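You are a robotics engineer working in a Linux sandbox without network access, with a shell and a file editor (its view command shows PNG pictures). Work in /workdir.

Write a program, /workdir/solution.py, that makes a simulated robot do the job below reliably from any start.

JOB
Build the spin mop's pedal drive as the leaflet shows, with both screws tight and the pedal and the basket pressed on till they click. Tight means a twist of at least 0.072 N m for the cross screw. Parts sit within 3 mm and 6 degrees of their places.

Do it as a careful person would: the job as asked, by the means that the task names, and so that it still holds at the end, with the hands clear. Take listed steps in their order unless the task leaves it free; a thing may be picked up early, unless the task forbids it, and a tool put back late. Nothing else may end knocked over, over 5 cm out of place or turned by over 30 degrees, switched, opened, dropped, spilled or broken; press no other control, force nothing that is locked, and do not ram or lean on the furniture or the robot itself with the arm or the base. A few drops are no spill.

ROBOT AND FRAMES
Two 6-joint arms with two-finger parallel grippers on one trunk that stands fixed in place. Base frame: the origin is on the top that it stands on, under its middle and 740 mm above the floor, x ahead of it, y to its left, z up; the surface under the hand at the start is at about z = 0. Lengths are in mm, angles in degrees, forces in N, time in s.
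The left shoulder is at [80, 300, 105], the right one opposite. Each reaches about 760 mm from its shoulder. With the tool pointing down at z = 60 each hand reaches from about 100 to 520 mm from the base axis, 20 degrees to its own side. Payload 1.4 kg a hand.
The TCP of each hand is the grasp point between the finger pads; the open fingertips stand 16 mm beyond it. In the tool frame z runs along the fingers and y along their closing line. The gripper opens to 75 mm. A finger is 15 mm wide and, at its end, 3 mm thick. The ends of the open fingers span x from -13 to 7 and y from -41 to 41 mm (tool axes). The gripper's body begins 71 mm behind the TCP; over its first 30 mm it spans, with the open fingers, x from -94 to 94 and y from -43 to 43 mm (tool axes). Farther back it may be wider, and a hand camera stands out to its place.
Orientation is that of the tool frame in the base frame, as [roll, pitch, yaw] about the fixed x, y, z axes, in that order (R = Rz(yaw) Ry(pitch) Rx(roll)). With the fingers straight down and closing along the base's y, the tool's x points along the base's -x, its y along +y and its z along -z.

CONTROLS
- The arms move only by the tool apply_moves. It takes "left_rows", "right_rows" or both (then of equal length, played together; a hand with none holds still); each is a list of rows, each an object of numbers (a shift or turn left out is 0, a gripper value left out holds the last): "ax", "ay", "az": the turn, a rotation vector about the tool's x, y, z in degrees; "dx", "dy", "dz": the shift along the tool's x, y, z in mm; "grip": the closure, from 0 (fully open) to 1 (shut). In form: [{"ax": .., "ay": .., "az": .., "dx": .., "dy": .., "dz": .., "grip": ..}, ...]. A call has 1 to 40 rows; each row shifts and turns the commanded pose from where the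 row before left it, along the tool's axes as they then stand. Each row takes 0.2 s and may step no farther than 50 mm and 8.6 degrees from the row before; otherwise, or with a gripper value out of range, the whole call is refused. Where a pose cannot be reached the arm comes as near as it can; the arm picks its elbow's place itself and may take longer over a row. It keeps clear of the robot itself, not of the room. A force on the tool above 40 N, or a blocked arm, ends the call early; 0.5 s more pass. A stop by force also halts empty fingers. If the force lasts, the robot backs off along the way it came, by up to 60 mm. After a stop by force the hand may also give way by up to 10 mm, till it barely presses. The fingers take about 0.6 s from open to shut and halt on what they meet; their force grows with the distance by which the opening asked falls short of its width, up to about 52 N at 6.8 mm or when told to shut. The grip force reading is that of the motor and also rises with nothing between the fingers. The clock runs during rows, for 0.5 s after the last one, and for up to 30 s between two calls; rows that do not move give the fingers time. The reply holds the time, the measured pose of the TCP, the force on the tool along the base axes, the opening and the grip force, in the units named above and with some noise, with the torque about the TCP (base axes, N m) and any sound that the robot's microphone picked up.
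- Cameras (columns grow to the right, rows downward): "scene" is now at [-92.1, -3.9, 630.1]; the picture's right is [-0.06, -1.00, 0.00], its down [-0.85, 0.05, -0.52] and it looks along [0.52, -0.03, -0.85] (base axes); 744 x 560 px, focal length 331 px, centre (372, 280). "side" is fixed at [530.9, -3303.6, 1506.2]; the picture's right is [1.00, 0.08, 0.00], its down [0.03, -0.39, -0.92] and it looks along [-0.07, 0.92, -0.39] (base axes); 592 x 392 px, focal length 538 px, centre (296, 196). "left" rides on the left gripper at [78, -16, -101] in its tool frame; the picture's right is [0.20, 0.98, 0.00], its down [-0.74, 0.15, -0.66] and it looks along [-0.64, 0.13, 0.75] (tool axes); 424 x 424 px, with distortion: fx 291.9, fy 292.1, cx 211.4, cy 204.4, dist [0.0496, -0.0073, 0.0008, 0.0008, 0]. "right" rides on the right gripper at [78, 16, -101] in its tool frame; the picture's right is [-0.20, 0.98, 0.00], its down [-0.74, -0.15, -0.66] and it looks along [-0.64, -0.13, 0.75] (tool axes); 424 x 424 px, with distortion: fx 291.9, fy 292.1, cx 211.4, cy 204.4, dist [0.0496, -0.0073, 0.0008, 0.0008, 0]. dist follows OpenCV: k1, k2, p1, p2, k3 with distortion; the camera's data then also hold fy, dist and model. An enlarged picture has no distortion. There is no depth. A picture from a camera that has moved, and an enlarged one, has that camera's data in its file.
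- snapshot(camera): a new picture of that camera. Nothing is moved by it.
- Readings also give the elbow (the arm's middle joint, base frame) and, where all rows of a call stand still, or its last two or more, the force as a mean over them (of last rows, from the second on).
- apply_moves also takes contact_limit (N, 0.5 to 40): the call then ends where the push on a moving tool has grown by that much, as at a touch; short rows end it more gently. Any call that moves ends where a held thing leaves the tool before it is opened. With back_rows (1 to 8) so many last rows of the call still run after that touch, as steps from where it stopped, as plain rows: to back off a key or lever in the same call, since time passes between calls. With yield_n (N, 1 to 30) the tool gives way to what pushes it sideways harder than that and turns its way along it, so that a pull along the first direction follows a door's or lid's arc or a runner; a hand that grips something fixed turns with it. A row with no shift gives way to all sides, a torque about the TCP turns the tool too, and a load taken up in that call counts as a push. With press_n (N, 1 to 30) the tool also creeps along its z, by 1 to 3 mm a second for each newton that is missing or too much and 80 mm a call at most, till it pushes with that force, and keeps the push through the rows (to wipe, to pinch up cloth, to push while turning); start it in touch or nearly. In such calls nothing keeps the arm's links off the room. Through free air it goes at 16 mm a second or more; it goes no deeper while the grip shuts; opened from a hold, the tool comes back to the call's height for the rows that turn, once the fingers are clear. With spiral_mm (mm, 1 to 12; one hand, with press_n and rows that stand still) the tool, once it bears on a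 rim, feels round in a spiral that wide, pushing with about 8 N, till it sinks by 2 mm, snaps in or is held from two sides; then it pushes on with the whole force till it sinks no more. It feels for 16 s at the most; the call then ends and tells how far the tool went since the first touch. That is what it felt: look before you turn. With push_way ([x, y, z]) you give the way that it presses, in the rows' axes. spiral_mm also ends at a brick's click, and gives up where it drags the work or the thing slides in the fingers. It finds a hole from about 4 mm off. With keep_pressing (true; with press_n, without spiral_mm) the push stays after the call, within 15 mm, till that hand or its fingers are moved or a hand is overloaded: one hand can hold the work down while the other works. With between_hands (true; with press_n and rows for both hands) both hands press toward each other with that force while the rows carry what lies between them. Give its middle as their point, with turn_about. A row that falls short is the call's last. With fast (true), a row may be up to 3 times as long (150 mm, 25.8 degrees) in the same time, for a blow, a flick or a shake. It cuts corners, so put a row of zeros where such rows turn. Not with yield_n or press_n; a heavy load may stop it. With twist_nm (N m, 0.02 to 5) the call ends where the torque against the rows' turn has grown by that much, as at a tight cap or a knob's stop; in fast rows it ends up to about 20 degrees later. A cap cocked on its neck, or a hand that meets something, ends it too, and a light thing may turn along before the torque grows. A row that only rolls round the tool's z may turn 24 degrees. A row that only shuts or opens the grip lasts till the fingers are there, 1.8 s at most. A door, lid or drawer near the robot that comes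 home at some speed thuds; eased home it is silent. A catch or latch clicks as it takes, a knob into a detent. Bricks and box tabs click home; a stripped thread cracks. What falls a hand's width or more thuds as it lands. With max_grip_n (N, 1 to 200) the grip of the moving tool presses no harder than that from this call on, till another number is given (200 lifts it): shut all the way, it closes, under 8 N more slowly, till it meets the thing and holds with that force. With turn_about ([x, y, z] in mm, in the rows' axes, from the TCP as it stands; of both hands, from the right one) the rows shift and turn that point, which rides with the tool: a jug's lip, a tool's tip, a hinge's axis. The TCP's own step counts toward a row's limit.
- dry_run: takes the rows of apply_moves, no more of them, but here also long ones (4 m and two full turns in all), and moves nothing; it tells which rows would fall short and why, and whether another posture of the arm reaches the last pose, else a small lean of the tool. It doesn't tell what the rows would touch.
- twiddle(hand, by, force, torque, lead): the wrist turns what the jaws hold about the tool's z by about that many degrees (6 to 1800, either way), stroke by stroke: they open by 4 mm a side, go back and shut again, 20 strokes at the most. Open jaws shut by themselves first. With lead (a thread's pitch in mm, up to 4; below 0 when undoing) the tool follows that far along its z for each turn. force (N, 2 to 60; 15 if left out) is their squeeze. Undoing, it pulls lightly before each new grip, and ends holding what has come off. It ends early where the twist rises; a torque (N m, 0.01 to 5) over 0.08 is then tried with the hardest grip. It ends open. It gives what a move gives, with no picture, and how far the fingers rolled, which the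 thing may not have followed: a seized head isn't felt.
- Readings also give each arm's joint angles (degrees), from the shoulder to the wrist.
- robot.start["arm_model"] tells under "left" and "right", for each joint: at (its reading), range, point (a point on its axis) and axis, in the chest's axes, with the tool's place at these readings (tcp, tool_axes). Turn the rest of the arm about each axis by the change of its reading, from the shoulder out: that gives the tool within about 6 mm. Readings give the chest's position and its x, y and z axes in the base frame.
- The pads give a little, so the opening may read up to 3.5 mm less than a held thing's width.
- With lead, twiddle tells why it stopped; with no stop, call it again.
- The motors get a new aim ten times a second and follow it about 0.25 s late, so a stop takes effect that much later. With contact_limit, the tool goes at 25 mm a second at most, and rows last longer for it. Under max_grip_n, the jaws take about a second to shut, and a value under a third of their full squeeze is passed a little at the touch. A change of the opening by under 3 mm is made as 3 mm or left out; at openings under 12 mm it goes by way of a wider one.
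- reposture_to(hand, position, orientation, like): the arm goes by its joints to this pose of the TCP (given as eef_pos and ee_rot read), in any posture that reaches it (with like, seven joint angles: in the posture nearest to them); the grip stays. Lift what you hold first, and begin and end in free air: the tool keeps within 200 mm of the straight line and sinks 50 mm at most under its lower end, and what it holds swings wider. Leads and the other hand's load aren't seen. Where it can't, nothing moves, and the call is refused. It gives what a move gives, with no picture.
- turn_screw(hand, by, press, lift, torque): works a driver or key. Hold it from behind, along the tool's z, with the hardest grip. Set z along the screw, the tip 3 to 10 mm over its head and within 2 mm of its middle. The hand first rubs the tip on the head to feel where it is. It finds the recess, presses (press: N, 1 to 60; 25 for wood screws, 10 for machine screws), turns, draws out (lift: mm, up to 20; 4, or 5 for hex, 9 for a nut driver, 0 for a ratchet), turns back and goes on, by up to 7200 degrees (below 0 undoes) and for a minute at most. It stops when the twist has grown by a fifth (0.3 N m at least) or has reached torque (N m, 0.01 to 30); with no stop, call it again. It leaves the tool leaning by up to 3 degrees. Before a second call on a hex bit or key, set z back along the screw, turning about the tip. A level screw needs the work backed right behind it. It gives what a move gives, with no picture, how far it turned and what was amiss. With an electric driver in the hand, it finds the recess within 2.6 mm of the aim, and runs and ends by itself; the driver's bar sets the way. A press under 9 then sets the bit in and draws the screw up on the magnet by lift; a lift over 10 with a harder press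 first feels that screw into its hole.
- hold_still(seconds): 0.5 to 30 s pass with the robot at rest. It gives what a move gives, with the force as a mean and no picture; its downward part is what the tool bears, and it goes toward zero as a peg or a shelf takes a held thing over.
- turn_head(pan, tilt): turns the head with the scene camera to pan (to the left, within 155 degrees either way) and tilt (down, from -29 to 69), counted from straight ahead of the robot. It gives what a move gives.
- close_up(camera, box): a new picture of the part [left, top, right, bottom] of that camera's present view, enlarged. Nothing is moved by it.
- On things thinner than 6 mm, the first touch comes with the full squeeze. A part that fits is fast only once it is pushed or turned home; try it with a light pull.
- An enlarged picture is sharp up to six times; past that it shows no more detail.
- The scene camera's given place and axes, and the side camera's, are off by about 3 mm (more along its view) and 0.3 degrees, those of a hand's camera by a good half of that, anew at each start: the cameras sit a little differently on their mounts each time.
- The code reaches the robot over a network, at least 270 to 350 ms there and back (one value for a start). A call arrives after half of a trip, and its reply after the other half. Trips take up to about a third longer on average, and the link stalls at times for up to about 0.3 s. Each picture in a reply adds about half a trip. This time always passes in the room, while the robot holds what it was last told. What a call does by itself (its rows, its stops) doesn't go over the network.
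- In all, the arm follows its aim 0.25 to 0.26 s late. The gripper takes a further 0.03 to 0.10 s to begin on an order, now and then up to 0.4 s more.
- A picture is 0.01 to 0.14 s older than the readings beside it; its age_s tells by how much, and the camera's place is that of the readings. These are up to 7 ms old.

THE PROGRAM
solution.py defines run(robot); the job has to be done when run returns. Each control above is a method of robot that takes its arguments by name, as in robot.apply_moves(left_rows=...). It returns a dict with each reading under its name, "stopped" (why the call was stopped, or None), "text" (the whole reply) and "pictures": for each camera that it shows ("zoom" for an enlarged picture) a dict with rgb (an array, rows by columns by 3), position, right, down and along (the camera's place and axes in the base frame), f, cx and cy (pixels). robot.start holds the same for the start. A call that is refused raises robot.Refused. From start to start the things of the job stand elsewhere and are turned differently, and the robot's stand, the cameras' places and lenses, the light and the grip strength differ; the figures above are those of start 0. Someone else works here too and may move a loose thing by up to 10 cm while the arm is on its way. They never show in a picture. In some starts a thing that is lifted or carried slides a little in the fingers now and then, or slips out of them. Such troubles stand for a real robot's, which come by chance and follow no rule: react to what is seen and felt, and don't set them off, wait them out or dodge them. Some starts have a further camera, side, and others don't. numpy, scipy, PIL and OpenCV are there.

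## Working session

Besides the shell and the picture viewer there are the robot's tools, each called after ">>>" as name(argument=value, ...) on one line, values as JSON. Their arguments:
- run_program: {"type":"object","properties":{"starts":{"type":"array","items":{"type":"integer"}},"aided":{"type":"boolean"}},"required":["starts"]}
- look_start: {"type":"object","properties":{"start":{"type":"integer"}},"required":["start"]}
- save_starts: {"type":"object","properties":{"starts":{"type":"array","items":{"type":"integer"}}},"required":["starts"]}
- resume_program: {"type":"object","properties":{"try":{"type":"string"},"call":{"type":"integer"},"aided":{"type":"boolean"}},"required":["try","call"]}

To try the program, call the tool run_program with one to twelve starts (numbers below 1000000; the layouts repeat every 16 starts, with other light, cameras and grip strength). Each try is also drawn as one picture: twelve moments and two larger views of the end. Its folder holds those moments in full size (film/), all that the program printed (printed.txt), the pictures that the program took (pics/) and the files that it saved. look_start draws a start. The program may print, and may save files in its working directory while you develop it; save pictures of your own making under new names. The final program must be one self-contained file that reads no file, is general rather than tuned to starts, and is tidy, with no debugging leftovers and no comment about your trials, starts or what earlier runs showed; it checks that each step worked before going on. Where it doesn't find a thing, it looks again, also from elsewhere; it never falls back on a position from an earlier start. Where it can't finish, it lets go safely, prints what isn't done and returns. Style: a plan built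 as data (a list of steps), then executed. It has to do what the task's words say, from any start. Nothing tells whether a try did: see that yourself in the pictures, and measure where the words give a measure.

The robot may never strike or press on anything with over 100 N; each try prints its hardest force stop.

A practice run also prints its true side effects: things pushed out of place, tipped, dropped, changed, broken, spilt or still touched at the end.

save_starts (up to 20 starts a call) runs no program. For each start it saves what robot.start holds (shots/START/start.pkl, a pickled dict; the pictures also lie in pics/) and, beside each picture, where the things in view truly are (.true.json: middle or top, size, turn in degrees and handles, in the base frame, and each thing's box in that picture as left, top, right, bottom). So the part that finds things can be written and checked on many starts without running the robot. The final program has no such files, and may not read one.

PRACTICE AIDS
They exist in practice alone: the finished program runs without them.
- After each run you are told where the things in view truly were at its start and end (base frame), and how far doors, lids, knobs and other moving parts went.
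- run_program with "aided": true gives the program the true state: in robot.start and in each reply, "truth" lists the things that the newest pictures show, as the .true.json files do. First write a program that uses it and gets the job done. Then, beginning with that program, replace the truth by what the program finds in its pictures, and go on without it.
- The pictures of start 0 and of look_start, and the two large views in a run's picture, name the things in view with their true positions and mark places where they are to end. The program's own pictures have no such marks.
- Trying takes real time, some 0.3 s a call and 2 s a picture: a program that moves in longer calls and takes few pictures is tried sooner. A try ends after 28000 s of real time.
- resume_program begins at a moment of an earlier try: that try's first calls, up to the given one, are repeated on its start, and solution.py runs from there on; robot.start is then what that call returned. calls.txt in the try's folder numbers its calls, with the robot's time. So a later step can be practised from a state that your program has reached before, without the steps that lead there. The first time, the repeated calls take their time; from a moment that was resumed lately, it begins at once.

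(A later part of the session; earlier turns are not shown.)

```bash
cd /workdir && cat src/i_bench.py src/f_body.py
```

```text
# ---------------------------------------------------------------- knowing where things are

@dataclass(eq=False)
class Thing:
    """'place' is its pose on the table, or in its parent (a thing or a hand) while it rides on that; None while it is not known.
    'home' is where it was first picked up, and 'tried' lists the holds that were tried on it since it was last laid down."""
    name: str
    kind: Kind
    place: np.ndarray = None
    parent: object = None
    spot: int = None
    home: np.ndarray = None
    clicked: bool = False
    tried: list = field(default_factory=list)

    @property
    def root(self):
        """The thing that bears it, or it itself."""
        return self.parent.root if isinstance(self.parent, Thing) else self

    @property
    def pose(self):
        return self.place if self.parent is None else self.parent.pose @ self.place

    @property
    def middle(self):
        return carry(self.pose, self.kind.shape.centre)

    def turned(self, axis, most, step=2.0):
        """Its pose, and those turned about an axis through its middle by up to 'most' degrees either way."""
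        angles = radians(np.arange(0, most + 0.1, step))
        turns = pose(Rotation.from_rotvec(np.outer(np.r_[angles, -angles[1:]], axis)).as_matrix())
        return pose(at=self.middle) @ turns @ pose(at=-self.middle) @ self.pose

    def put(self, place, parent=None):
        self.place, self.parent, self.spot = place, parent, None


def peaks(image, most, floor):
    """The rows and columns of an image's highest local maxima."""
    found = np.argwhere((image == cv2.dilate(image, np.ones((9, 9), np.uint8))) & (image > floor))
    return found[np.argsort(-image[tuple(found.T)])][:most]


def paint(mask, view, points):
    """Fills the outline that the points have in the view."""
    ahead = carry(inv(view.pose), points)
    ahead = ahead[ahead[:, 2] > 10]
    if len(ahead) > 2:
        cv2.fillConvexPoly(mask, cv2.convexHull(view.pixel(ahead).clip(-2e4, 2e4).round().astype(np.int32)), 1)


class Bench:
    """The robot's arms and cameras, and what they have found out about the things on the table."""
    GOOD = 0.6

    def __init__(self, robot):
        self.robot, self.model, self.clutter = robot, Calibration(robot.start), Clutter()
        self.arms = {hand: Arm(robot, hand, self.model) for hand in SIDES}
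        self.lenses = {name: View(robot.start["pictures"][name], np.eye(4)) for name in ("scene", *SIDES)}
        table = kinds()
        self.things = {name: Thing(name, table[name.rstrip(" 12")]) for name in (
            "leaflet", "housing", "cover", "basket", "white gear", "yellow gear", "spindle", "bar", "pedal", "screwdriver",
            "block", "rest", "spring", "screw 1", "screw 2")}
        self.things["spring"].put(shift(z=SPRING_ON_REST), self.things["rest"])

    def known(self, *but):
        return [thing for thing in self.things.values() if thing.place is not None and thing.root.place is not None and thing not in but]

    def other(self, arm):
        return next(other for other in self.arms.values() if other is not arm)

    def obstacles(self, arm, *but, planned=True):
        """What is in the way of an arm, with the other arm where it is planned to be or where it now is."""
        other = self.other(arm)
        frames = self.model.frames(other.hand, other.q[None] if not planned else FOLDED[None] if other.station is None else other.station)
        centres, radii = arm_balls(frames)
        balls = gripper_balls(other.hand, other.width)[-21:]
        centres = np.concatenate([centres, carry(frames[-1], np.r_[balls[:, :3], [[-8, 0, -10], [-30, 0, -45]]])], 1)
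        placed = [(thing.kind.blocks, thing.pose) for thing in self.known(arm.load, *but)] + [(KEEP_OUT, np.eye(4))]
        return Obstacles(placed, (np.concatenate(centres), np.tile(np.r_[radii, balls[:, 3], 45, 55], len(centres))), self.clutter)

    # ------------------------------------------------------------ taking pictures

    def camera(self, name):
        arm = self.arms.get(name)
        return self.model.camera(name, arm.q, arm.slack) if arm else self.model.camera(name)

    def viewed(self, name, picture):
        where = self.camera(name)
        clouds = [cloud for hand, arm in self.arms.items() if hand != name for cloud in arm_outlines(arm.frames, hand, arm.width)]
        clouds += [solid.corners for solid in MAST]
        return View(picture, where, self.lenses[name].white, [carry(inv(where), cloud) for cloud in clouds], name)

    def zoomed(self, name, corner, size):
        box = np.r_[corner, corner + size].round(2).tolist()
        return self.robot.close_up(camera=name, box=box)["pictures"]["zoom"]

    def picture(self, name, centre=None, radius=None):
        """A view of a ball around this centre, as near as the camera has it, or all that the camera sees."""
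        lens = self.lenses[name]
        size, middle = lens.size.astype(float), lens.size / 2
        if centre is not None:
            lens.pose = self.camera(name)
            middle, reach = lens.ball(centre, radius)
            size *= np.clip(2 * reach / size.min(), 1 / 6, 1)
        return self.viewed(name, self.zoomed(name, np.clip(middle - size / 2, 0, lens.size - size), size))

    def overview(self):
        """The scene camera's whole view, at twice the size."""
        half = self.lenses["scene"].size / 2
        tiles = [[self.zoomed("scene", half * [i, j], half) for i in (0, 1)] for j in (0, 1)]
        return self.viewed("scene", dict(tiles[0][0], rgb=np.vstack([np.hstack([t["rgb"] for t in row]) for row in tiles])))

    def hiding(self, view, thing, at):
        """The shapes that may stand between the camera and a thing near this point."""
        eye, others = view.pose[:3, 3], []
        way = unit(at - eye)
        for other in self.known(thing):
            along = (other.middle - eye) @ way
            aside = norm(other.middle - eye - along * way)
            if aside < other.kind.shape.radius + thing.kind.shape.radius and along < norm(at - eye) + 100:
                others.append((other.kind.shape, other.pose))
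        arm = self.arms.get(view.camera)
        return others + ([(fingers(arm.width), arm.pose)] if arm else [])

    # ------------------------------------------------------------ looking at things whose place is roughly known

    def fitted(self, view, thing, starts, reach, spread):
        held = isinstance(thing.parent, Arm)
        others = self.hiding(view, thing, carry(starts[0], thing.kind.shape.centre))
        axes = thing.parent.pose[:3, :3] if thing.parent else np.eye(3)
        return locate(view, thing.kind.shape, starts, reach, spread, others, axes, level=not held)

    def best_twin(self, thing, found):
        """The best of the fits that are whole teeth apart."""
        kind, others = thing.kind, self.hiding(found.view, thing, carry(found.pose, thing.kind.shape.centre))
        twins = [fit(found.view, kind.shape, found.pose @ spin(k * kind.period / kind.twins), doubt(0.3, 0.5), 0, others)
                 for k in range(1, kind.twins)]
        return max([found] + twins, key=lambda f: f.edges)

    def note(self, thing, found):
        """Takes in a fit of a thing that rests on the table."""
        frame = levelled(found.pose @ inv(thing.kind.lie))
        if thing.spot is None or np.abs(to_twist(inv(self.model.spot(thing.spot)) @ frame) * [1, 1, 0, 0, 0, 50]).max() > self.error(found.view.camera):
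            thing.spot = self.model.new_spot(frame, 20)
        covariance = found.covariance(thing.kind.shape)
        arm = self.arms.get(found.view.camera)
        q, slack = (arm.q, arm.slack) if arm else (np.zeros(6), np.zeros(6))
        thing.place = self.model.add(Sighting(found.view.camera, q, slack, found.local, covariance, thing.spot, thing.kind.lie))
        found.view.pose = self.camera(found.view.camera)
        for other in self.known(thing):
            if other.spot is not None:
                other.place = self.model.spot(other.spot) @ other.kind.lie

    def error(self, camera):
        """How far off, in mm, a thing may seem to this camera, by how well it is calibrated."""
        postures = len({tuple(s.q.round(1)) for s in self.model.sightings if s.camera == camera})
        return 5 if camera == "scene" else (45, 22, 14, 10, 7)[min(postures, 4)]

    def is_level(self, thing, found):
        """Whether a fit has the thing lying on the table, for all that the camera can tell."""
        off, error = to_twist(inv(thing.kind.resting(found.pose)) @ found.pose), self.error(found.view.camera)
        return off @ np.linalg.solve(found.covariance(thing.kind.shape) + np.diag(doubt(error / 3, error / 6) ** 2), off) < 30

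    def sight(self, camera, thing, reach=8, view=None):
        """Looks at a thing where it should rest on the table. Tells whether it is there."""
        view = view or self.picture(camera, thing.middle, thing.kind.shape.radius + reach + 4)
        spread = doubt(max(2, reach / 3), [0.12 * reach + 0.5] * 2 + [3])
        fits = [self.fitted(view, thing, thing.turned(UP, 0.25 * reach), reach, spread)]
        if fits[0].merit < 0.8:
            fits += [self.fitted(view, thing, [fits[0].pose], 2, spread), self.fitted(view, thing, thing.turned(UP, 12, 3), reach + 10, spread)]
        found = max(fits, key=lambda f: (f.merit + 0.04 * (f is fits[0])) * self.is_level(thing, f))
        there = found.merit > self.GOOD and self.is_level(thing, found)
        if there and found.share > 0.2:
            self.note(thing, found)
        return there

    def sight_rider(self, view, thing, starts, reach, spread):
        """Looks at a thing that is held or lies on another one, and takes over its pose there. Tells whether it is there."""
        found = self.fitted(view, thing, starts, reach, spread)
        if found.merit > self.GOOD:
            shape, start = thing.kind.shape, min(starts, key=lambda T: norm(to_twist(inv(T) @ found.pose) * [1, 1, 1, 50, 50, 50]))
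            prior = np.linalg.inv(stiffness_of(shape, start, spread, thing.parent.pose[:3, :3]))
            step = prior @ np.linalg.solve(prior + found.covariance(shape), to_twist(inv(start) @ found.pose))
            thing.place = inv(thing.parent.pose) @ start @ from_twist(step)
        return found.merit > self.GOOD

    def find_mount(self, arm):
        """Finds where the hand's camera sits, from how it sees the fingers."""
        view = self.picture(arm.hand, arm.pose[:3, 3], arm.width / 2 + 22)
        found = locate(view, fingers(arm.width), [arm.pose], 6, doubt(3, 0.1), level=False)
        if found.outline > 0.3:
            eye = inv(found.local)[:3, 3]
            self.model.add_mount(arm.hand, eye + FINGERS_SEEM_NEARER * unit(eye))

    # ------------------------------------------------------------ searching

    def silhouettes(self, view, *but):
        mask = np.zeros(view.raw.shape[:2], np.uint8)
        for thing in self.known(*but):
            for block in thing.kind.blocks[:1 if thing.name == "leaflet" else None]:
                paint(mask, view, carry(thing.pose, block.corners))
        return cv2.dilate(mask, np.ones((2 * int(view.f / 130) + 1,) * 2, np.uint8))

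    def find_leaflet(self, view):
        """Finds the leaflet by its three rows of four teal pictures, and then by its outline."""
        teal = blurred((view.tinted("teal") > 0.25).astype(np.float32), view.f / 70)
        inside = [(x, 0, z) for x in (-150, -50, 50, 150) for z in (48, 135, 210)]
        outside = [(x, 0, z) for x in (-150, -50, 50, 150) for z in (0, 275)] + [(x, 0, z) for x in (-225, 225) for z in (48, 135, 210)]
        x, y = (grid.ravel() for grid in np.mgrid[200:900:16, -700:700:16])

        def best_turned(yaw):
            poses = flat(x, y, yaw + np.arctan2(y, x) - pi / 2)
            column, row = view.project(carry(poses @ CARD, inside + outside)).clip(0, view.size - 1).astype(int).T
            scores = teal[row[:12], column[:12]].mean(0) - teal[row[12:], column[12:]].mean(0)
            return scores.max(), poses[np.argmax(scores)].copy()

        leaflet, (_, best) = self.things["leaflet"], max(map(best_turned, np.arange(-1.6, 1.6, 0.1)), key=lambda pair: pair[0])
        found = self.fitted(view, leaflet, [best @ spin(angle) for angle in radians([0, -3, 3, -6, 6])], 15, doubt([9, 9, 1], [0.3, 0.3, 3]))
        leaflet.put(levelled(found.pose if found.merit > 0.4 else best))

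    def table_top(self, view, grid, pixels):
        """Which points of a level grid the view shows on the table: within the hull of the grey ground before the wall."""
        seen = view.shows(pixels) & (cv2.transform(grid, inv(self.things["leaflet"].pose)[1:2]) < 100)
        grey = cv2.erode((seen & (sample(view.strange, pixels) == 0)).astype(np.uint8), np.ones((5, 5)))
        _, labels, stats, _ = cv2.connectedComponentsWithStats(grey)
        hull, areas = np.zeros_like(grey), stats[:, cv2.CC_STAT_AREA] * (np.arange(len(stats)) > 0)
        if areas.any():
            cv2.fillConvexPoly(hull, cv2.convexHull(cv2.findNonZero((areas > 0.2 * areas.max())[labels].astype(np.uint8))), 1)
        return seen & (hull > 0)

    def candidates(self, view, thing):
        """Places where the view shows a patch of about the thing's colour and size."""
        shape = thing.kind.shape
        cell = max(1.5, shape.radius / 12)
        grid = np.stack(np.broadcast_arrays(*np.ogrid[-120:900:cell, -800:800:cell], carry(thing.kind.lie, shape.centre)[2]), -1, dtype=np.float32)
        pixels = view.pixel(cv2.transform(grid, inv(view.pose)[:3])).astype(np.float32)
        usable = self.table_top(view, grid, pixels) & (sample(self.silhouettes(view, thing), pixels) == 0)
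        patch = sample(view.tinted(shape.colour) if shape.colour else view.speckle, pixels)
        if thing.name == "basket":
            patch = np.maximum(patch - 0.35, sample(view.speckle, pixels))
        width = shape.radius / cell
        crowd = blurred(patch if shape.colour else np.maximum(patch, sample(view.strange, pixels)), 1.1 * width)
        lumps = blurred(patch * usable, 0.4 * width) - (0.8 if shape.colour else 1.5) * crowd
        return [grid[i, j] for i, j in peaks(lumps * usable, 6, 0.03)]

    def stands_out(self, found, shape):
        """How much more the fitted outline of a metal thing is marked inside than the ground around it."""
        view, inside = found.view, np.zeros(found.view.raw.shape[:2], np.uint8)
        paint(inside, view, carry(found.pose, shape.corners))
        apart = cv2.distanceTransform(1 - inside, cv2.DIST_L2, 3) * found.local[2, 3] / view.f
        marks = norm(np.dstack(slopes(blurred(view.rgb, 1.0))), axis=2) / (view.rgb.mean(2) + 0.1) > 0.04 + 2 * view.grain
        return marks[inside > 0].mean() - 3 * (marks | (view.strange > 0))[(apart > 2.5) & (apart < 6)].mean()

    def search(self, view, thing):
        """Looks for a thing all over the view, and at the likely places closely. Tells whether it was found."""
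        kind, metal = thing.kind, thing.kind.shape.colour is None
        turns = spin(np.linspace(0, kind.period, int(kind.period / radians(15 if metal else 5)) + 1, endpoint=False))
        centre = carry(kind.lie, kind.shape.centre) * [1, 1, 0]
        for point in self.candidates(view, thing):
            rough = self.fitted(view.around(point, 1.9 * kind.shape.radius), thing, shift(*point[:2]) @ turns @ pose(at=-centre) @ kind.lie,
                                0.4 * kind.shape.radius, doubt([4, 4, 1], [0.4, 0.4, 4]))
            if rough.merit < (0.4 if metal else kind.least - 0.17):
                continue
            middle = carry(rough.pose, kind.shape.centre)
            near = self.picture(view.camera, middle, 1.3 * kind.shape.radius + 10)
            starts = shift(*middle) @ (turns if metal else turns[:1]) @ shift(*-middle) @ rough.pose
            thing.put(rough.pose)
            found = self.fitted(near, thing, starts, 4, doubt([3, 3, 1.5], [0.6, 0.6, 4]))
            if found.share > 0.4 and found.merit > kind.least and (not metal or found.merit + self.stands_out(found, kind.shape) > 1.25):
                thing.put(found.pose)
                self.note(thing, self.best_twin(thing, found))
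                return True
            thing.put(None)
        return False

    def has_gone(self, view, thing):
        """Whether the thing's place is in plain view, and it is not there."""
        shown = Edges(view, thing.kind.shape, thing.pose, self.hiding(view, thing, thing.middle)).share
        return shown > 0.35 and not self.sight(view.camera, thing, 6)

    def survey(self, view):
        """Checks the loose things that the view should show, searches for the missing ones and maps the rest."""
        if self.things["leaflet"].place is None:
            self.find_leaflet(view)
        loose = [thing for thing in self.things.values() if not thing.parent and thing.name != "leaflet"]
        for thing in loose:
            if thing.place is not None and self.has_gone(view, thing):
                thing.put(None)
        for thing in loose:
            if thing.place is None:
                self.search(view, thing)
        self.clutter.update(view, view.strange, self.silhouettes(view))


# ---------------------------------------------------------------- the robot's body

FINGER = np.array([[14.9, -3.5, 3.0], [-14.1, -35.5, 7.7], [-61.0, -80.0, 28.0]])  # tool z, x of the slanted edge, thickness
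STRAIGHT_EDGE, FINGERS_SEEM_NEARER = 6.5, 1.4
FOLDED = radians([0, -35, 25, -25, 0, 0])
MAST = [Solid(rect(-25, 25, -25, 25), rect(-190, -140, -25, 25), 0, 560, edged=False), slab(-50, 42, -45, 45, 25)]
ARM_BASE = [post(48, 110), slab(-42, 42, -104, 104, 6)]
KEEP_OUT = [Solid(ring(0, 0, 46, 8), ring(-120, 0, 42, 8), 0, 600, edged=False)] + MAST[1:] + [
    solid for y in (300, -300) for solid in (post(72, 165, 60, y), slab(18, 102, y - 104, y + 104, 6))]


def fingers(width, sections=2):
    """The fingers' shape in the tool's frame."""
    solids = []
    for side, k in product((1, -1), range(sections)):
        outer, inner = (rect(far, STRAIGHT_EDGE, *sorted([side * width / 2, side * (width / 2 + thick)])) for _, far, thick in FINGER[k:k + 2])
        solids.append(Solid(inner, outer, FINGER[k + 1, 0], FINGER[k, 0]))
    return Shape(solids, "black", 0.6)


def gripper_balls(hand, width):
    """Balls that fill the gripper, in the tool's frame: x, y, z, radius and the room that each should have."""
    balls = []
    for z in (14.4, 11, 7, 2, -4, -11, -20, -32, -46):
        far, r = np.interp(-z, -FINGER[:, 0], FINGER[:, 1]), np.interp(-z, -FINGER[:, 0], FINGER[:, 2]) / 2
        xs = np.linspace(far + r, STRAIGHT_EDGE - r, 2 + int((STRAIGHT_EDGE - far - 2 * r) / (2.2 * r + 2)))
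        balls += [(x, side * (width / 2 + r), z, r, 1.5 + r / 2) for x in xs for side in (1, -1)]
    balls += [(x, y, -85, 17, 8) for x in (-78, -52, -26, -2) for y in (-36, -12, 12, 36)]
    balls += [(-44, 0, -125, 38, 12), (-44, 0, -165, 42, 15), (78, -16 * SIDES[hand], -101, 20, 8)]
    return np.array(balls + [(x, -10 * SIDES[hand], -120, 14, 8) for x in (20, 50)])


def arm_balls(frames):
    """Balls that fill an arm from its shoulder to its wrist, for the frames that 'chain' gives."""
    steps = np.linspace(0, 1, 6)[:, None]
    links = steps * LINKS[2], FOREARM - (1 - steps) * [205, 0, 0], [[55, 0, -30], [55, 0, -80]]
    centres = np.concatenate([carry(frame, points) for frame, points in zip(frames[1:4], links)], -2)
    return centres, np.array([50, 40, 36, 36, 42, 55, 48, 38, 34, 34, 38, 46, 42, 42.0])


def arm_outlines(frames, hand, width):
    """Clouds of points whose hulls cover what the arm hides in a picture."""
    star = unit(np.array([v for v in product((-1, 0, 1), repeat=3) if any(v)], float))
    centres, radii = arm_balls(frames)
    balls = gripper_balls(hand, width)
    centres, radii = np.r_[centres, carry(frames[-1], balls[:, :3])], np.r_[radii, balls[:, 3]] + 10
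    last = len(centres) - 1
    groups = [[k, k + 1] for k in range(11)] + [range(14, last - 4), [11, 12, 13, last - 4, last - 3], [last - 2, last - 1, last]]
    clouds = [(centres[group, None] + radii[group, None, None] * star).reshape(-1, 3) for group in map(list, groups)]
    return clouds + [carry(foot_of(hand), solid.corners) for solid in ARM_BASE]


class Obstacles:
    """What a hand keeps clear of: the table, convex solids, the balls of the other arm and clutter of unknown shape."""

    def __init__(self, placed, balls, clutter):
        planes = [np.resize(np.c_[s.normals, -s.offsets], (10, 4)) @ inv(T) for solids, T in placed for s in solids]
        self.planes, self.balls, self.clutter = np.array(planes, np.float32), balls, clutter

    def room(self, points, radii, over_table=True):
        """The free distance around each ball."""
        spots = points.reshape(-1, 3).astype(np.float32)
        low, high = spots.min(0), spots.max(0)
        least = (self.planes[..., :3] * np.where(self.planes[..., :3] > 0, low, high)).sum(2) + self.planes[..., 3]
        free = np.minimum(spots[:, 2] if over_table else 80, self.clutter.distance(spots))
        for planes in self.planes[least.max(1) < 80]:
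            free = np.minimum(free, (planes[:, :3] @ spots.T + planes[:, 3:]).max(0))
        for centre, radius in zip(*self.balls):
            if norm(centre - centre.clip(low, high)) < radius + 80:
                free = np.minimum(free, norm(spots - centre, axis=1) - radius)
        return free.reshape(points.shape[:-1]) - radii


class Clutter:
    """A map of the places where something other than bare table or a known thing was seen."""
    CELL, CORNER, SIZE, HEIGHT = 4.0, np.array([-200.0, -900.0]), (300, 450), 33.0

    def __init__(self):
        self.taken = np.zeros(self.SIZE, bool)
        self.apart = np.full(self.SIZE, 1e3, np.float32)
        self.cells = np.dstack([np.dstack(np.indices(self.SIZE)) * self.CELL + self.CORNER, np.full(self.SIZE, 10.0)])

    def update(self, view, strange, known):
        pixels = view.project(self.cells)
        seen = view.shows(pixels) & (sample(known, pixels) == 0)
        self.taken = np.where(seen, sample(strange, pixels) > 0, self.taken)
        self.apart = cv2.distanceTransform((~self.taken).astype(np.uint8), cv2.DIST_L2, 5).clip(0, 250) * self.CELL

    def distance(self, points):
        i, j = ((points[:, :2] - self.CORNER) / self.CELL).round().clip(0, np.array(self.SIZE) - 1).astype(int).T
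        aside, above = self.apart[i, j] - self.CELL, points[:, 2] - self.HEIGHT
        return np.where((aside > 0) & (above > 0), np.hypot(aside, above), np.maximum(aside, above))
```

```bash
cd /workdir && cat dev/sub.py dev/util.py dev/dry.py dev/t43.py dev/c.py; ls runs | tail -15
```

```text
def sub(p,*pairs):
    p='/workdir/'+(p if '/' in p else 'src/'+p); s=open(p).read()
    for a,b in zip(pairs[::2],pairs[1::2]):
        assert a in s,(p,a); s=s.replace(a,b)
    open(p,'w').write(s)

def between(p,a,b,new):
    p='/workdir/'+(p if '/' in p else 'src/'+p); s=open(p).read(); i=s.index(a); j=s.index(b,i) if b else len(s); open(p,'w').write(s[:i]+new+s[j:])
import pickle, numpy as np, cv2
from PIL import Image
def sheet(ims,out,cols=3,scale=1.0,labels=None):
    ims=[np.ascontiguousarray(i) for i in ims]
    if scale!=1: ims=[cv2.resize(i,None,fx=scale,fy=scale,interpolation=cv2.INTER_AREA if scale<1 else cv2.INTER_CUBIC) for i in ims]
    h=max(i.shape[0] for i in ims); w=max(i.shape[1] for i in ims); rows=(len(ims)+cols-1)//cols
    W=np.zeros((rows*h,cols*w,3),np.uint8)
    for k,i in enumerate(ims):
        i=i.copy()
        if labels: cv2.putText(i,str(labels[k]),(4,14),0,.5,(255,255,0),1)
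        W[(k//cols)*h:(k//cols)*h+i.shape[0],(k%cols)*w:(k%cols)*w+i.shape[1]]=i
    Image.fromarray(W).save('/workdir/pics/'+out)
def load(n):
    f=open(f'/workdir/runs/{n}/log.pkl','rb'); L=pickle.load(f)
    while f.peek(1):
        for k,v in pickle.load(f).items(): L[k].extend(v) if isinstance(v,list) else L[k].update(v)
    return L
# whole plan with ideal arms and stubbed sight, on the true layouts
from t11 import *
import t11, lib, traceback
G=Builder.seats.__globals__; LOG=[]
G['say']=lambda *a: LOG.append(a); G['rel']=G['tru']=lambda *a:''; G['_dump']=lambda *a:None
class Refused(Exception): pass
def mk(n):
    class R: start=pickle.load(open(f'/workdir/shots/{n}/start.pkl','rb'))
    R.Refused=Refused; R.hold_still=lambda **k:None
    t11.Builder=lambda r:Worker(R,PLAN); b=bench_for(n); b.rows=0
    S=[]
    for f in glob.glob(f'/workdir/shots/{n}/pics/*.true.json'):
        for t in json.load(open(f))['things']:
            if t['name']=='cross screw' and not any(norm(np.subtract(t['centre'],u['centre']))<5 for u in S): S.append(t)
    for k in (0,1):
        s=b.things[f'screw {k+1}']
        s.put(flat(*S[k]['centre'][:2],radians(S[k]['yaw']))@s.kind.lie if k<len(S) else None)
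    rng=np.random.default_rng(n)
    for t in b.things.values():
        if t.place is None and t.name=='leaflet': t.put(flat(800,0,-pi/2))
        if t.place is None:
            sp,room=b.free_spots(t,18); t.put(sp[rng.integers(len(sp))]); print('  (made up',t.name,')')
    b.model.error=None
    for a in b.arms.values(): a.b=b
    return b
def send(s,aims,width=None,**k):
    s.b.rows+=len(aims)+4; s.aim=aims[-1]; d=s.aim-s.q
    s.q=np.clip(s.q,s.aim+s.LAG[0],s.aim+s.LAG[1])
    if width is not None: s.width=s.grasp.width if width==0 and 'trav' not in k and len(aims)==1 else width
    return True
Arm.send=send; Arm.anchor=lambda s:setattr(s,'aim',s.q); _r=Arm.read; Arm.read=lambda s,r:r and _r(s,r)
_p=Arm.push
def push(s,*a): _p(s,a[0],a[1],0); s.load.clicked=True
Arm.push=push; Arm.twist=lambda s,p:1
Bench.error=lambda s,c:7; Bench.picture=lambda s,*a:None; Bench.sight=lambda s,*a:True; Handler.see_spring=lambda *a:None
def sr(s,view,thing,starts,*a):
    thing.place=inv(thing.parent.pose)@starts[0]; return True
Bench.sight_rider=sr
class F:
    def __init__(s,T): s.pose=T; s.merit=s.share=1
Bench.fitted=lambda s,v,t,starts,*a:F(starts[0])
Fitter.find_tip=lambda s,v,d,h=None:d.pose[:3,3]; Fitter.feel_length=lambda *a:None
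def ft(s,cam,screw):
    a=radians(4)*(sys._getframe(1).f_code.co_name=='drive'); c=screw.root; ab=pose(at=screw.middle); c.put(ab@spin(-a)@inv(ab)@c.pose); return a
Fitter.follow_turn=ft
if __name__=='__main__':
  for n in map(int,sys.argv[1:]):
    t0=time.time(); b=mk(n); LOG.clear(); T=[]
    try:
        for a in b.arms.values(): b.park(a)
        for st in PLAN: t1=time.time(); b.perform(st); T.append(round(time.time()-t1))
        b.wind_up()
    except Trouble as e: print('GAVE UP',st.text,e)
    except Exception: traceback.print_exc()
    print(n,'rows',b.rows,'cpu',T)
    for l in LOG:
        if l[0]=='sites': print('  ',*l[2:8],np.array(l[8]))
    print('  ',' | '.join(f'{l[0][:6]} {l[2]:.0f}'+(f'/{l[4]:.0f}' if l[2]>9 else '') for l in LOG if len(l)>1 and isinstance(l[1],str) and l[1]=='direct'))
from lib import *
L=load(sys.argv[1]); a,b=map(int,sys.argv[2:4]); C=[c for c in L['calls'] if a<=c[0]<=b and 'aim' in c[2]]
tip=lambda c:carry(c[2]['tool'],FINGERTIP)
for i,c in enumerate(C):
    h=c[2]['hand']
    if c[2]['rows']>25 and c[3][h+'_width']>15:
        j=next((j for j in range(i,len(C)) if C[j][3][h+'_width']<12),None)
        if j is None: break
        k=next(k for k in range(j,len(C)) if C[k][3][h+'_width']>15)
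        print(c[0],'back end',(tip(c)-tip(C[j])).round(1),'lag',degrees(c[2]['q']-c[2]['aim']).round(1),'| close',(tip(C[j])-tip(C[j-1])).round(1),'turn end',(tip(C[k-2])-tip(C[j])).round(1),'lag',degrees(C[k-2][2]['q']-C[k-2][2]['aim']).round(1),'open',(tip(C[k])-tip(C[j])).round(1),'dt',round(C[j][3]['t']-C[j-1][3]['t'],1),round(C[k][3]['t']-C[k-1][3]['t'],1))
        if i<40: print('   q0',degrees(C[j][2]['q']).round(),'q1',degrees(C[k][2]['q']).round())
"""c.py run first last : aims and readings"""
from lib import *
L=load(sys.argv[1]); a,b=map(int,sys.argv[2:4]); prev={}
for n,name,k,r in L['calls']:
    if 'aim' not in k:
        if a<=n<=b: print(n,name,k,r.get('stopped'))
        continue
    h=k['hand']; p=prev.get(h); prev[h]=k
    if a<=n<=b and p: print(n,k['rows'],'daim',degrees(k['aim']-p['aim']).round(1),'dq',degrees(k['q']-p['q']).round(1),'lag',degrees(k['q']-k['aim']).round(1),'dp',(k['tool'][:3,3]-p['tool'][:3,3]).round(1),'F',np.array(r[h+'_contact_force']).round(0),'w',r[h+'_width'])
039_start16
040_start16
041_start16
042_start16
042_start17
042_start18
042_start19
042_start20
042_start21
042_start22
042_start23
042_start24
042_start25
042_start26
042_start27
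```

```bash
cd /workdir/dev && grep -n "STATE\|TROUBLE\|GAVE\|down " ../runs/042_start24/log.txt | head -40; for s in 16 17 18 19 20 21 22 23 25 26 27; do echo $s $(tail -1 ../runs/042_start$s/log.txt | cut -c1-100); done; cat ../src/b_kin.py | head -60
```

```text
31:[54 102s] === STATE 0 housing
33:[54 102s] === STATE 1 bar
59:[111 211s] === STATE 2 spring
81:[149 279s] === STATE 3 yellow gear
100:[192 363s] === STATE 4 spindle
121:[245 464s] === STATE 5 white gear
142:[292 548s] === STATE 6 cover
169:[360 683s] === STATE 7 screw 1
189:[396 758s] === STATE 8 screw 2
211:[432 833s] === STATE 9 screw 1
271:[674 1385s] down 0.16000000000000902
277:[689 1410s] === STATE 10 screw 2
337:[904 1872s] down 0.16000000000000902
343:[917 1890s] === STATE 11 screwdriver
359:[941 1936s] === STATE screw 1 up
482:[1198 2402s] TROUBLE the bit does not find the recess of screw 1
490:[1211 2421s] === STATE screw 1 up
517:[1282 2554s] === STATE 12 screwdriver
525:[1291 2565s] === STATE screw 2 up
692:[1613 3107s] === STATE 13 screwdriver
696:[1626 3133s] === STATE 14 pedal
713:[1657 3192s] === STATE pedal on
724:[1669 3214s] TROUBLE the pedal does not click
731:[1677 3229s] TROUBLE the cover is not where it was seen
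768:[1767 3400s] GAVE UP the cover is nowhere to be seen
16 [19 7s] fit scene rest 0.95/0.96 sh1.00 d [ 0.6 2.9 -2. ] r [-0.3 0. 0.1]
17 [14 8s] fit scene bar 0.97/0.91 sh0.89 d [-3.1 1.9 2. ] r [-0.2 -0.1 -0.4]
18 [17 7s] fit scene pedal 0.57/0.55 sh1.00 d [1.6 1.1 1.4] r [-0.2 -0.9 0.3]
19 [481 951s] cpu 113.956427137
20 [25 38s] fit left rest 0.97/0.96 sh0.90 d [ 4.7 -3.2 -2.6] r [-0.6 2. -1.2]
21 [13 7s] fit scene spindle 0.99/0.89 sh0.75 d [-0.7 -2.7 -0.4] r [-0. 0.2 0.2]
22 [236 461s] cpu 112.59640526599999
23 [342 600s] cpu 129.092457117
25 [15 7s] fit scene pedal 0.98/0.80 sh1.00 d [ 1.3 -4.4 0.5] r [-0.2 -0.8 -0.8]
26 [15 7s] fit scene pedal 0.99/0.75 sh1.00 d [ 0.4 -2.9 -2.3] r [-0. -0.6 0.2]
27 [16 7s] fit scene pedal 0.59/0.60 sh1.00 d [ 3.7 -5.9 0.2] r [-0. -0.7 0. ]
# ---------------------------------------------------------------- the arms' kinematics
# Joints: base yaw, shoulder, elbow, wrist pitch, wrist swing, roll. All zero: upper arm up, forearm level, tool down.

SIDES = {"left": 1, "right": -1}
DOWN = np.diag([-1.0, 1.0, -1.0])
UPPER_ARM, FOREARM, WRIST_DROP = 264.0, np.array([245.0, 0.0, 60.0]), 74.0
WRIST_TO_TCP = np.array([-44.0, 0.0, -166.3])
LINKS = np.array([[0, 0, 105], [20, 0, 0], [0, 0, UPPER_ARM], FOREARM, [0, 0, -WRIST_DROP], [0, 0, 0]])
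AXES = (2, 1, 1, 1, 0, 2)
LOWEST, HIGHEST = radians([-148, -88, -88, -178, -88, -118]), radians([148, 118, 85, -2, 88, 118])


def foot_of(hand):
    return shift(60, 300 * SIDES[hand])


def chain(foot, q):
    """The frames of the six joints and of the tool, for one posture or an array of them."""
    frames = [foot]
    for j in range(6):
        frames.append(frames[-1] @ pose(turn(AXES[j], q[..., j]), LINKS[j]))
    return frames[1:] + [frames[-1] @ pose(DOWN, WRIST_TO_TCP)]


def solve_joints(foot, tool):
    """The elbow-up posture for tool poses; not a number where they are too far away."""
    local = inv(foot) @ tool
    R = local[..., :3, :3] @ DOWN
    wrist = local[..., :3, 3] - R @ WRIST_TO_TCP - LINKS[0]
    yaw = np.arctan2(wrist[..., 1], wrist[..., 0])
    M = turn(2, -yaw) @ R
    pitch = np.arctan2(M[..., 0, 2], M[..., 2, 2])
    out = np.hypot(wrist[..., 0], wrist[..., 1]) - LINKS[1, 0] + WRIST_DROP * sin(pitch)
    up = wrist[..., 2] + WRIST_DROP * cos(pitch)
    span = np.hypot(out, up)
    with np.errstate(invalid="ignore"):
        shoulder = np.arctan2(out, up) - np.arccos((UPPER_ARM ** 2 + span ** 2 - FOREARM @ FOREARM) / (2 * UPPER_ARM * span))
    elbow = wrap(np.arctan2(out - UPPER_ARM * sin(shoulder), up - UPPER_ARM * cos(shoulder))
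                 - np.arctan2(FOREARM[0], FOREARM[2]) - shoulder)
    return np.stack([yaw, shoulder, elbow, pitch - shoulder - elbow, -np.arcsin(M[..., 1, 2].clip(-1, 1)),
                     np.arctan2(M[..., 1, 0], M[..., 1, 1])], -1)


def leeway(q):
    """How far postures stay from the joints' ends and from a stretched elbow; below zero where they cannot be had."""
    margins = np.concatenate([q - LOWEST, HIGHEST - q, q[..., 2:3] + radians(66)], -1)
    return np.nan_to_num(margins.min(-1), nan=-1.0)


def read_pose(reply, hand):
    return pose(Rotation.from_euler("xyz", reply[hand + "_ee_rot"], degrees=True).as_matrix(), reply[hand + "_eef_pos"])


def picture_pose(picture):
    u, _, v = np.linalg.svd(np.array([picture["right"], picture["down"], picture["along"]], float).T)
    return pose(u @ v, picture["position"])
```

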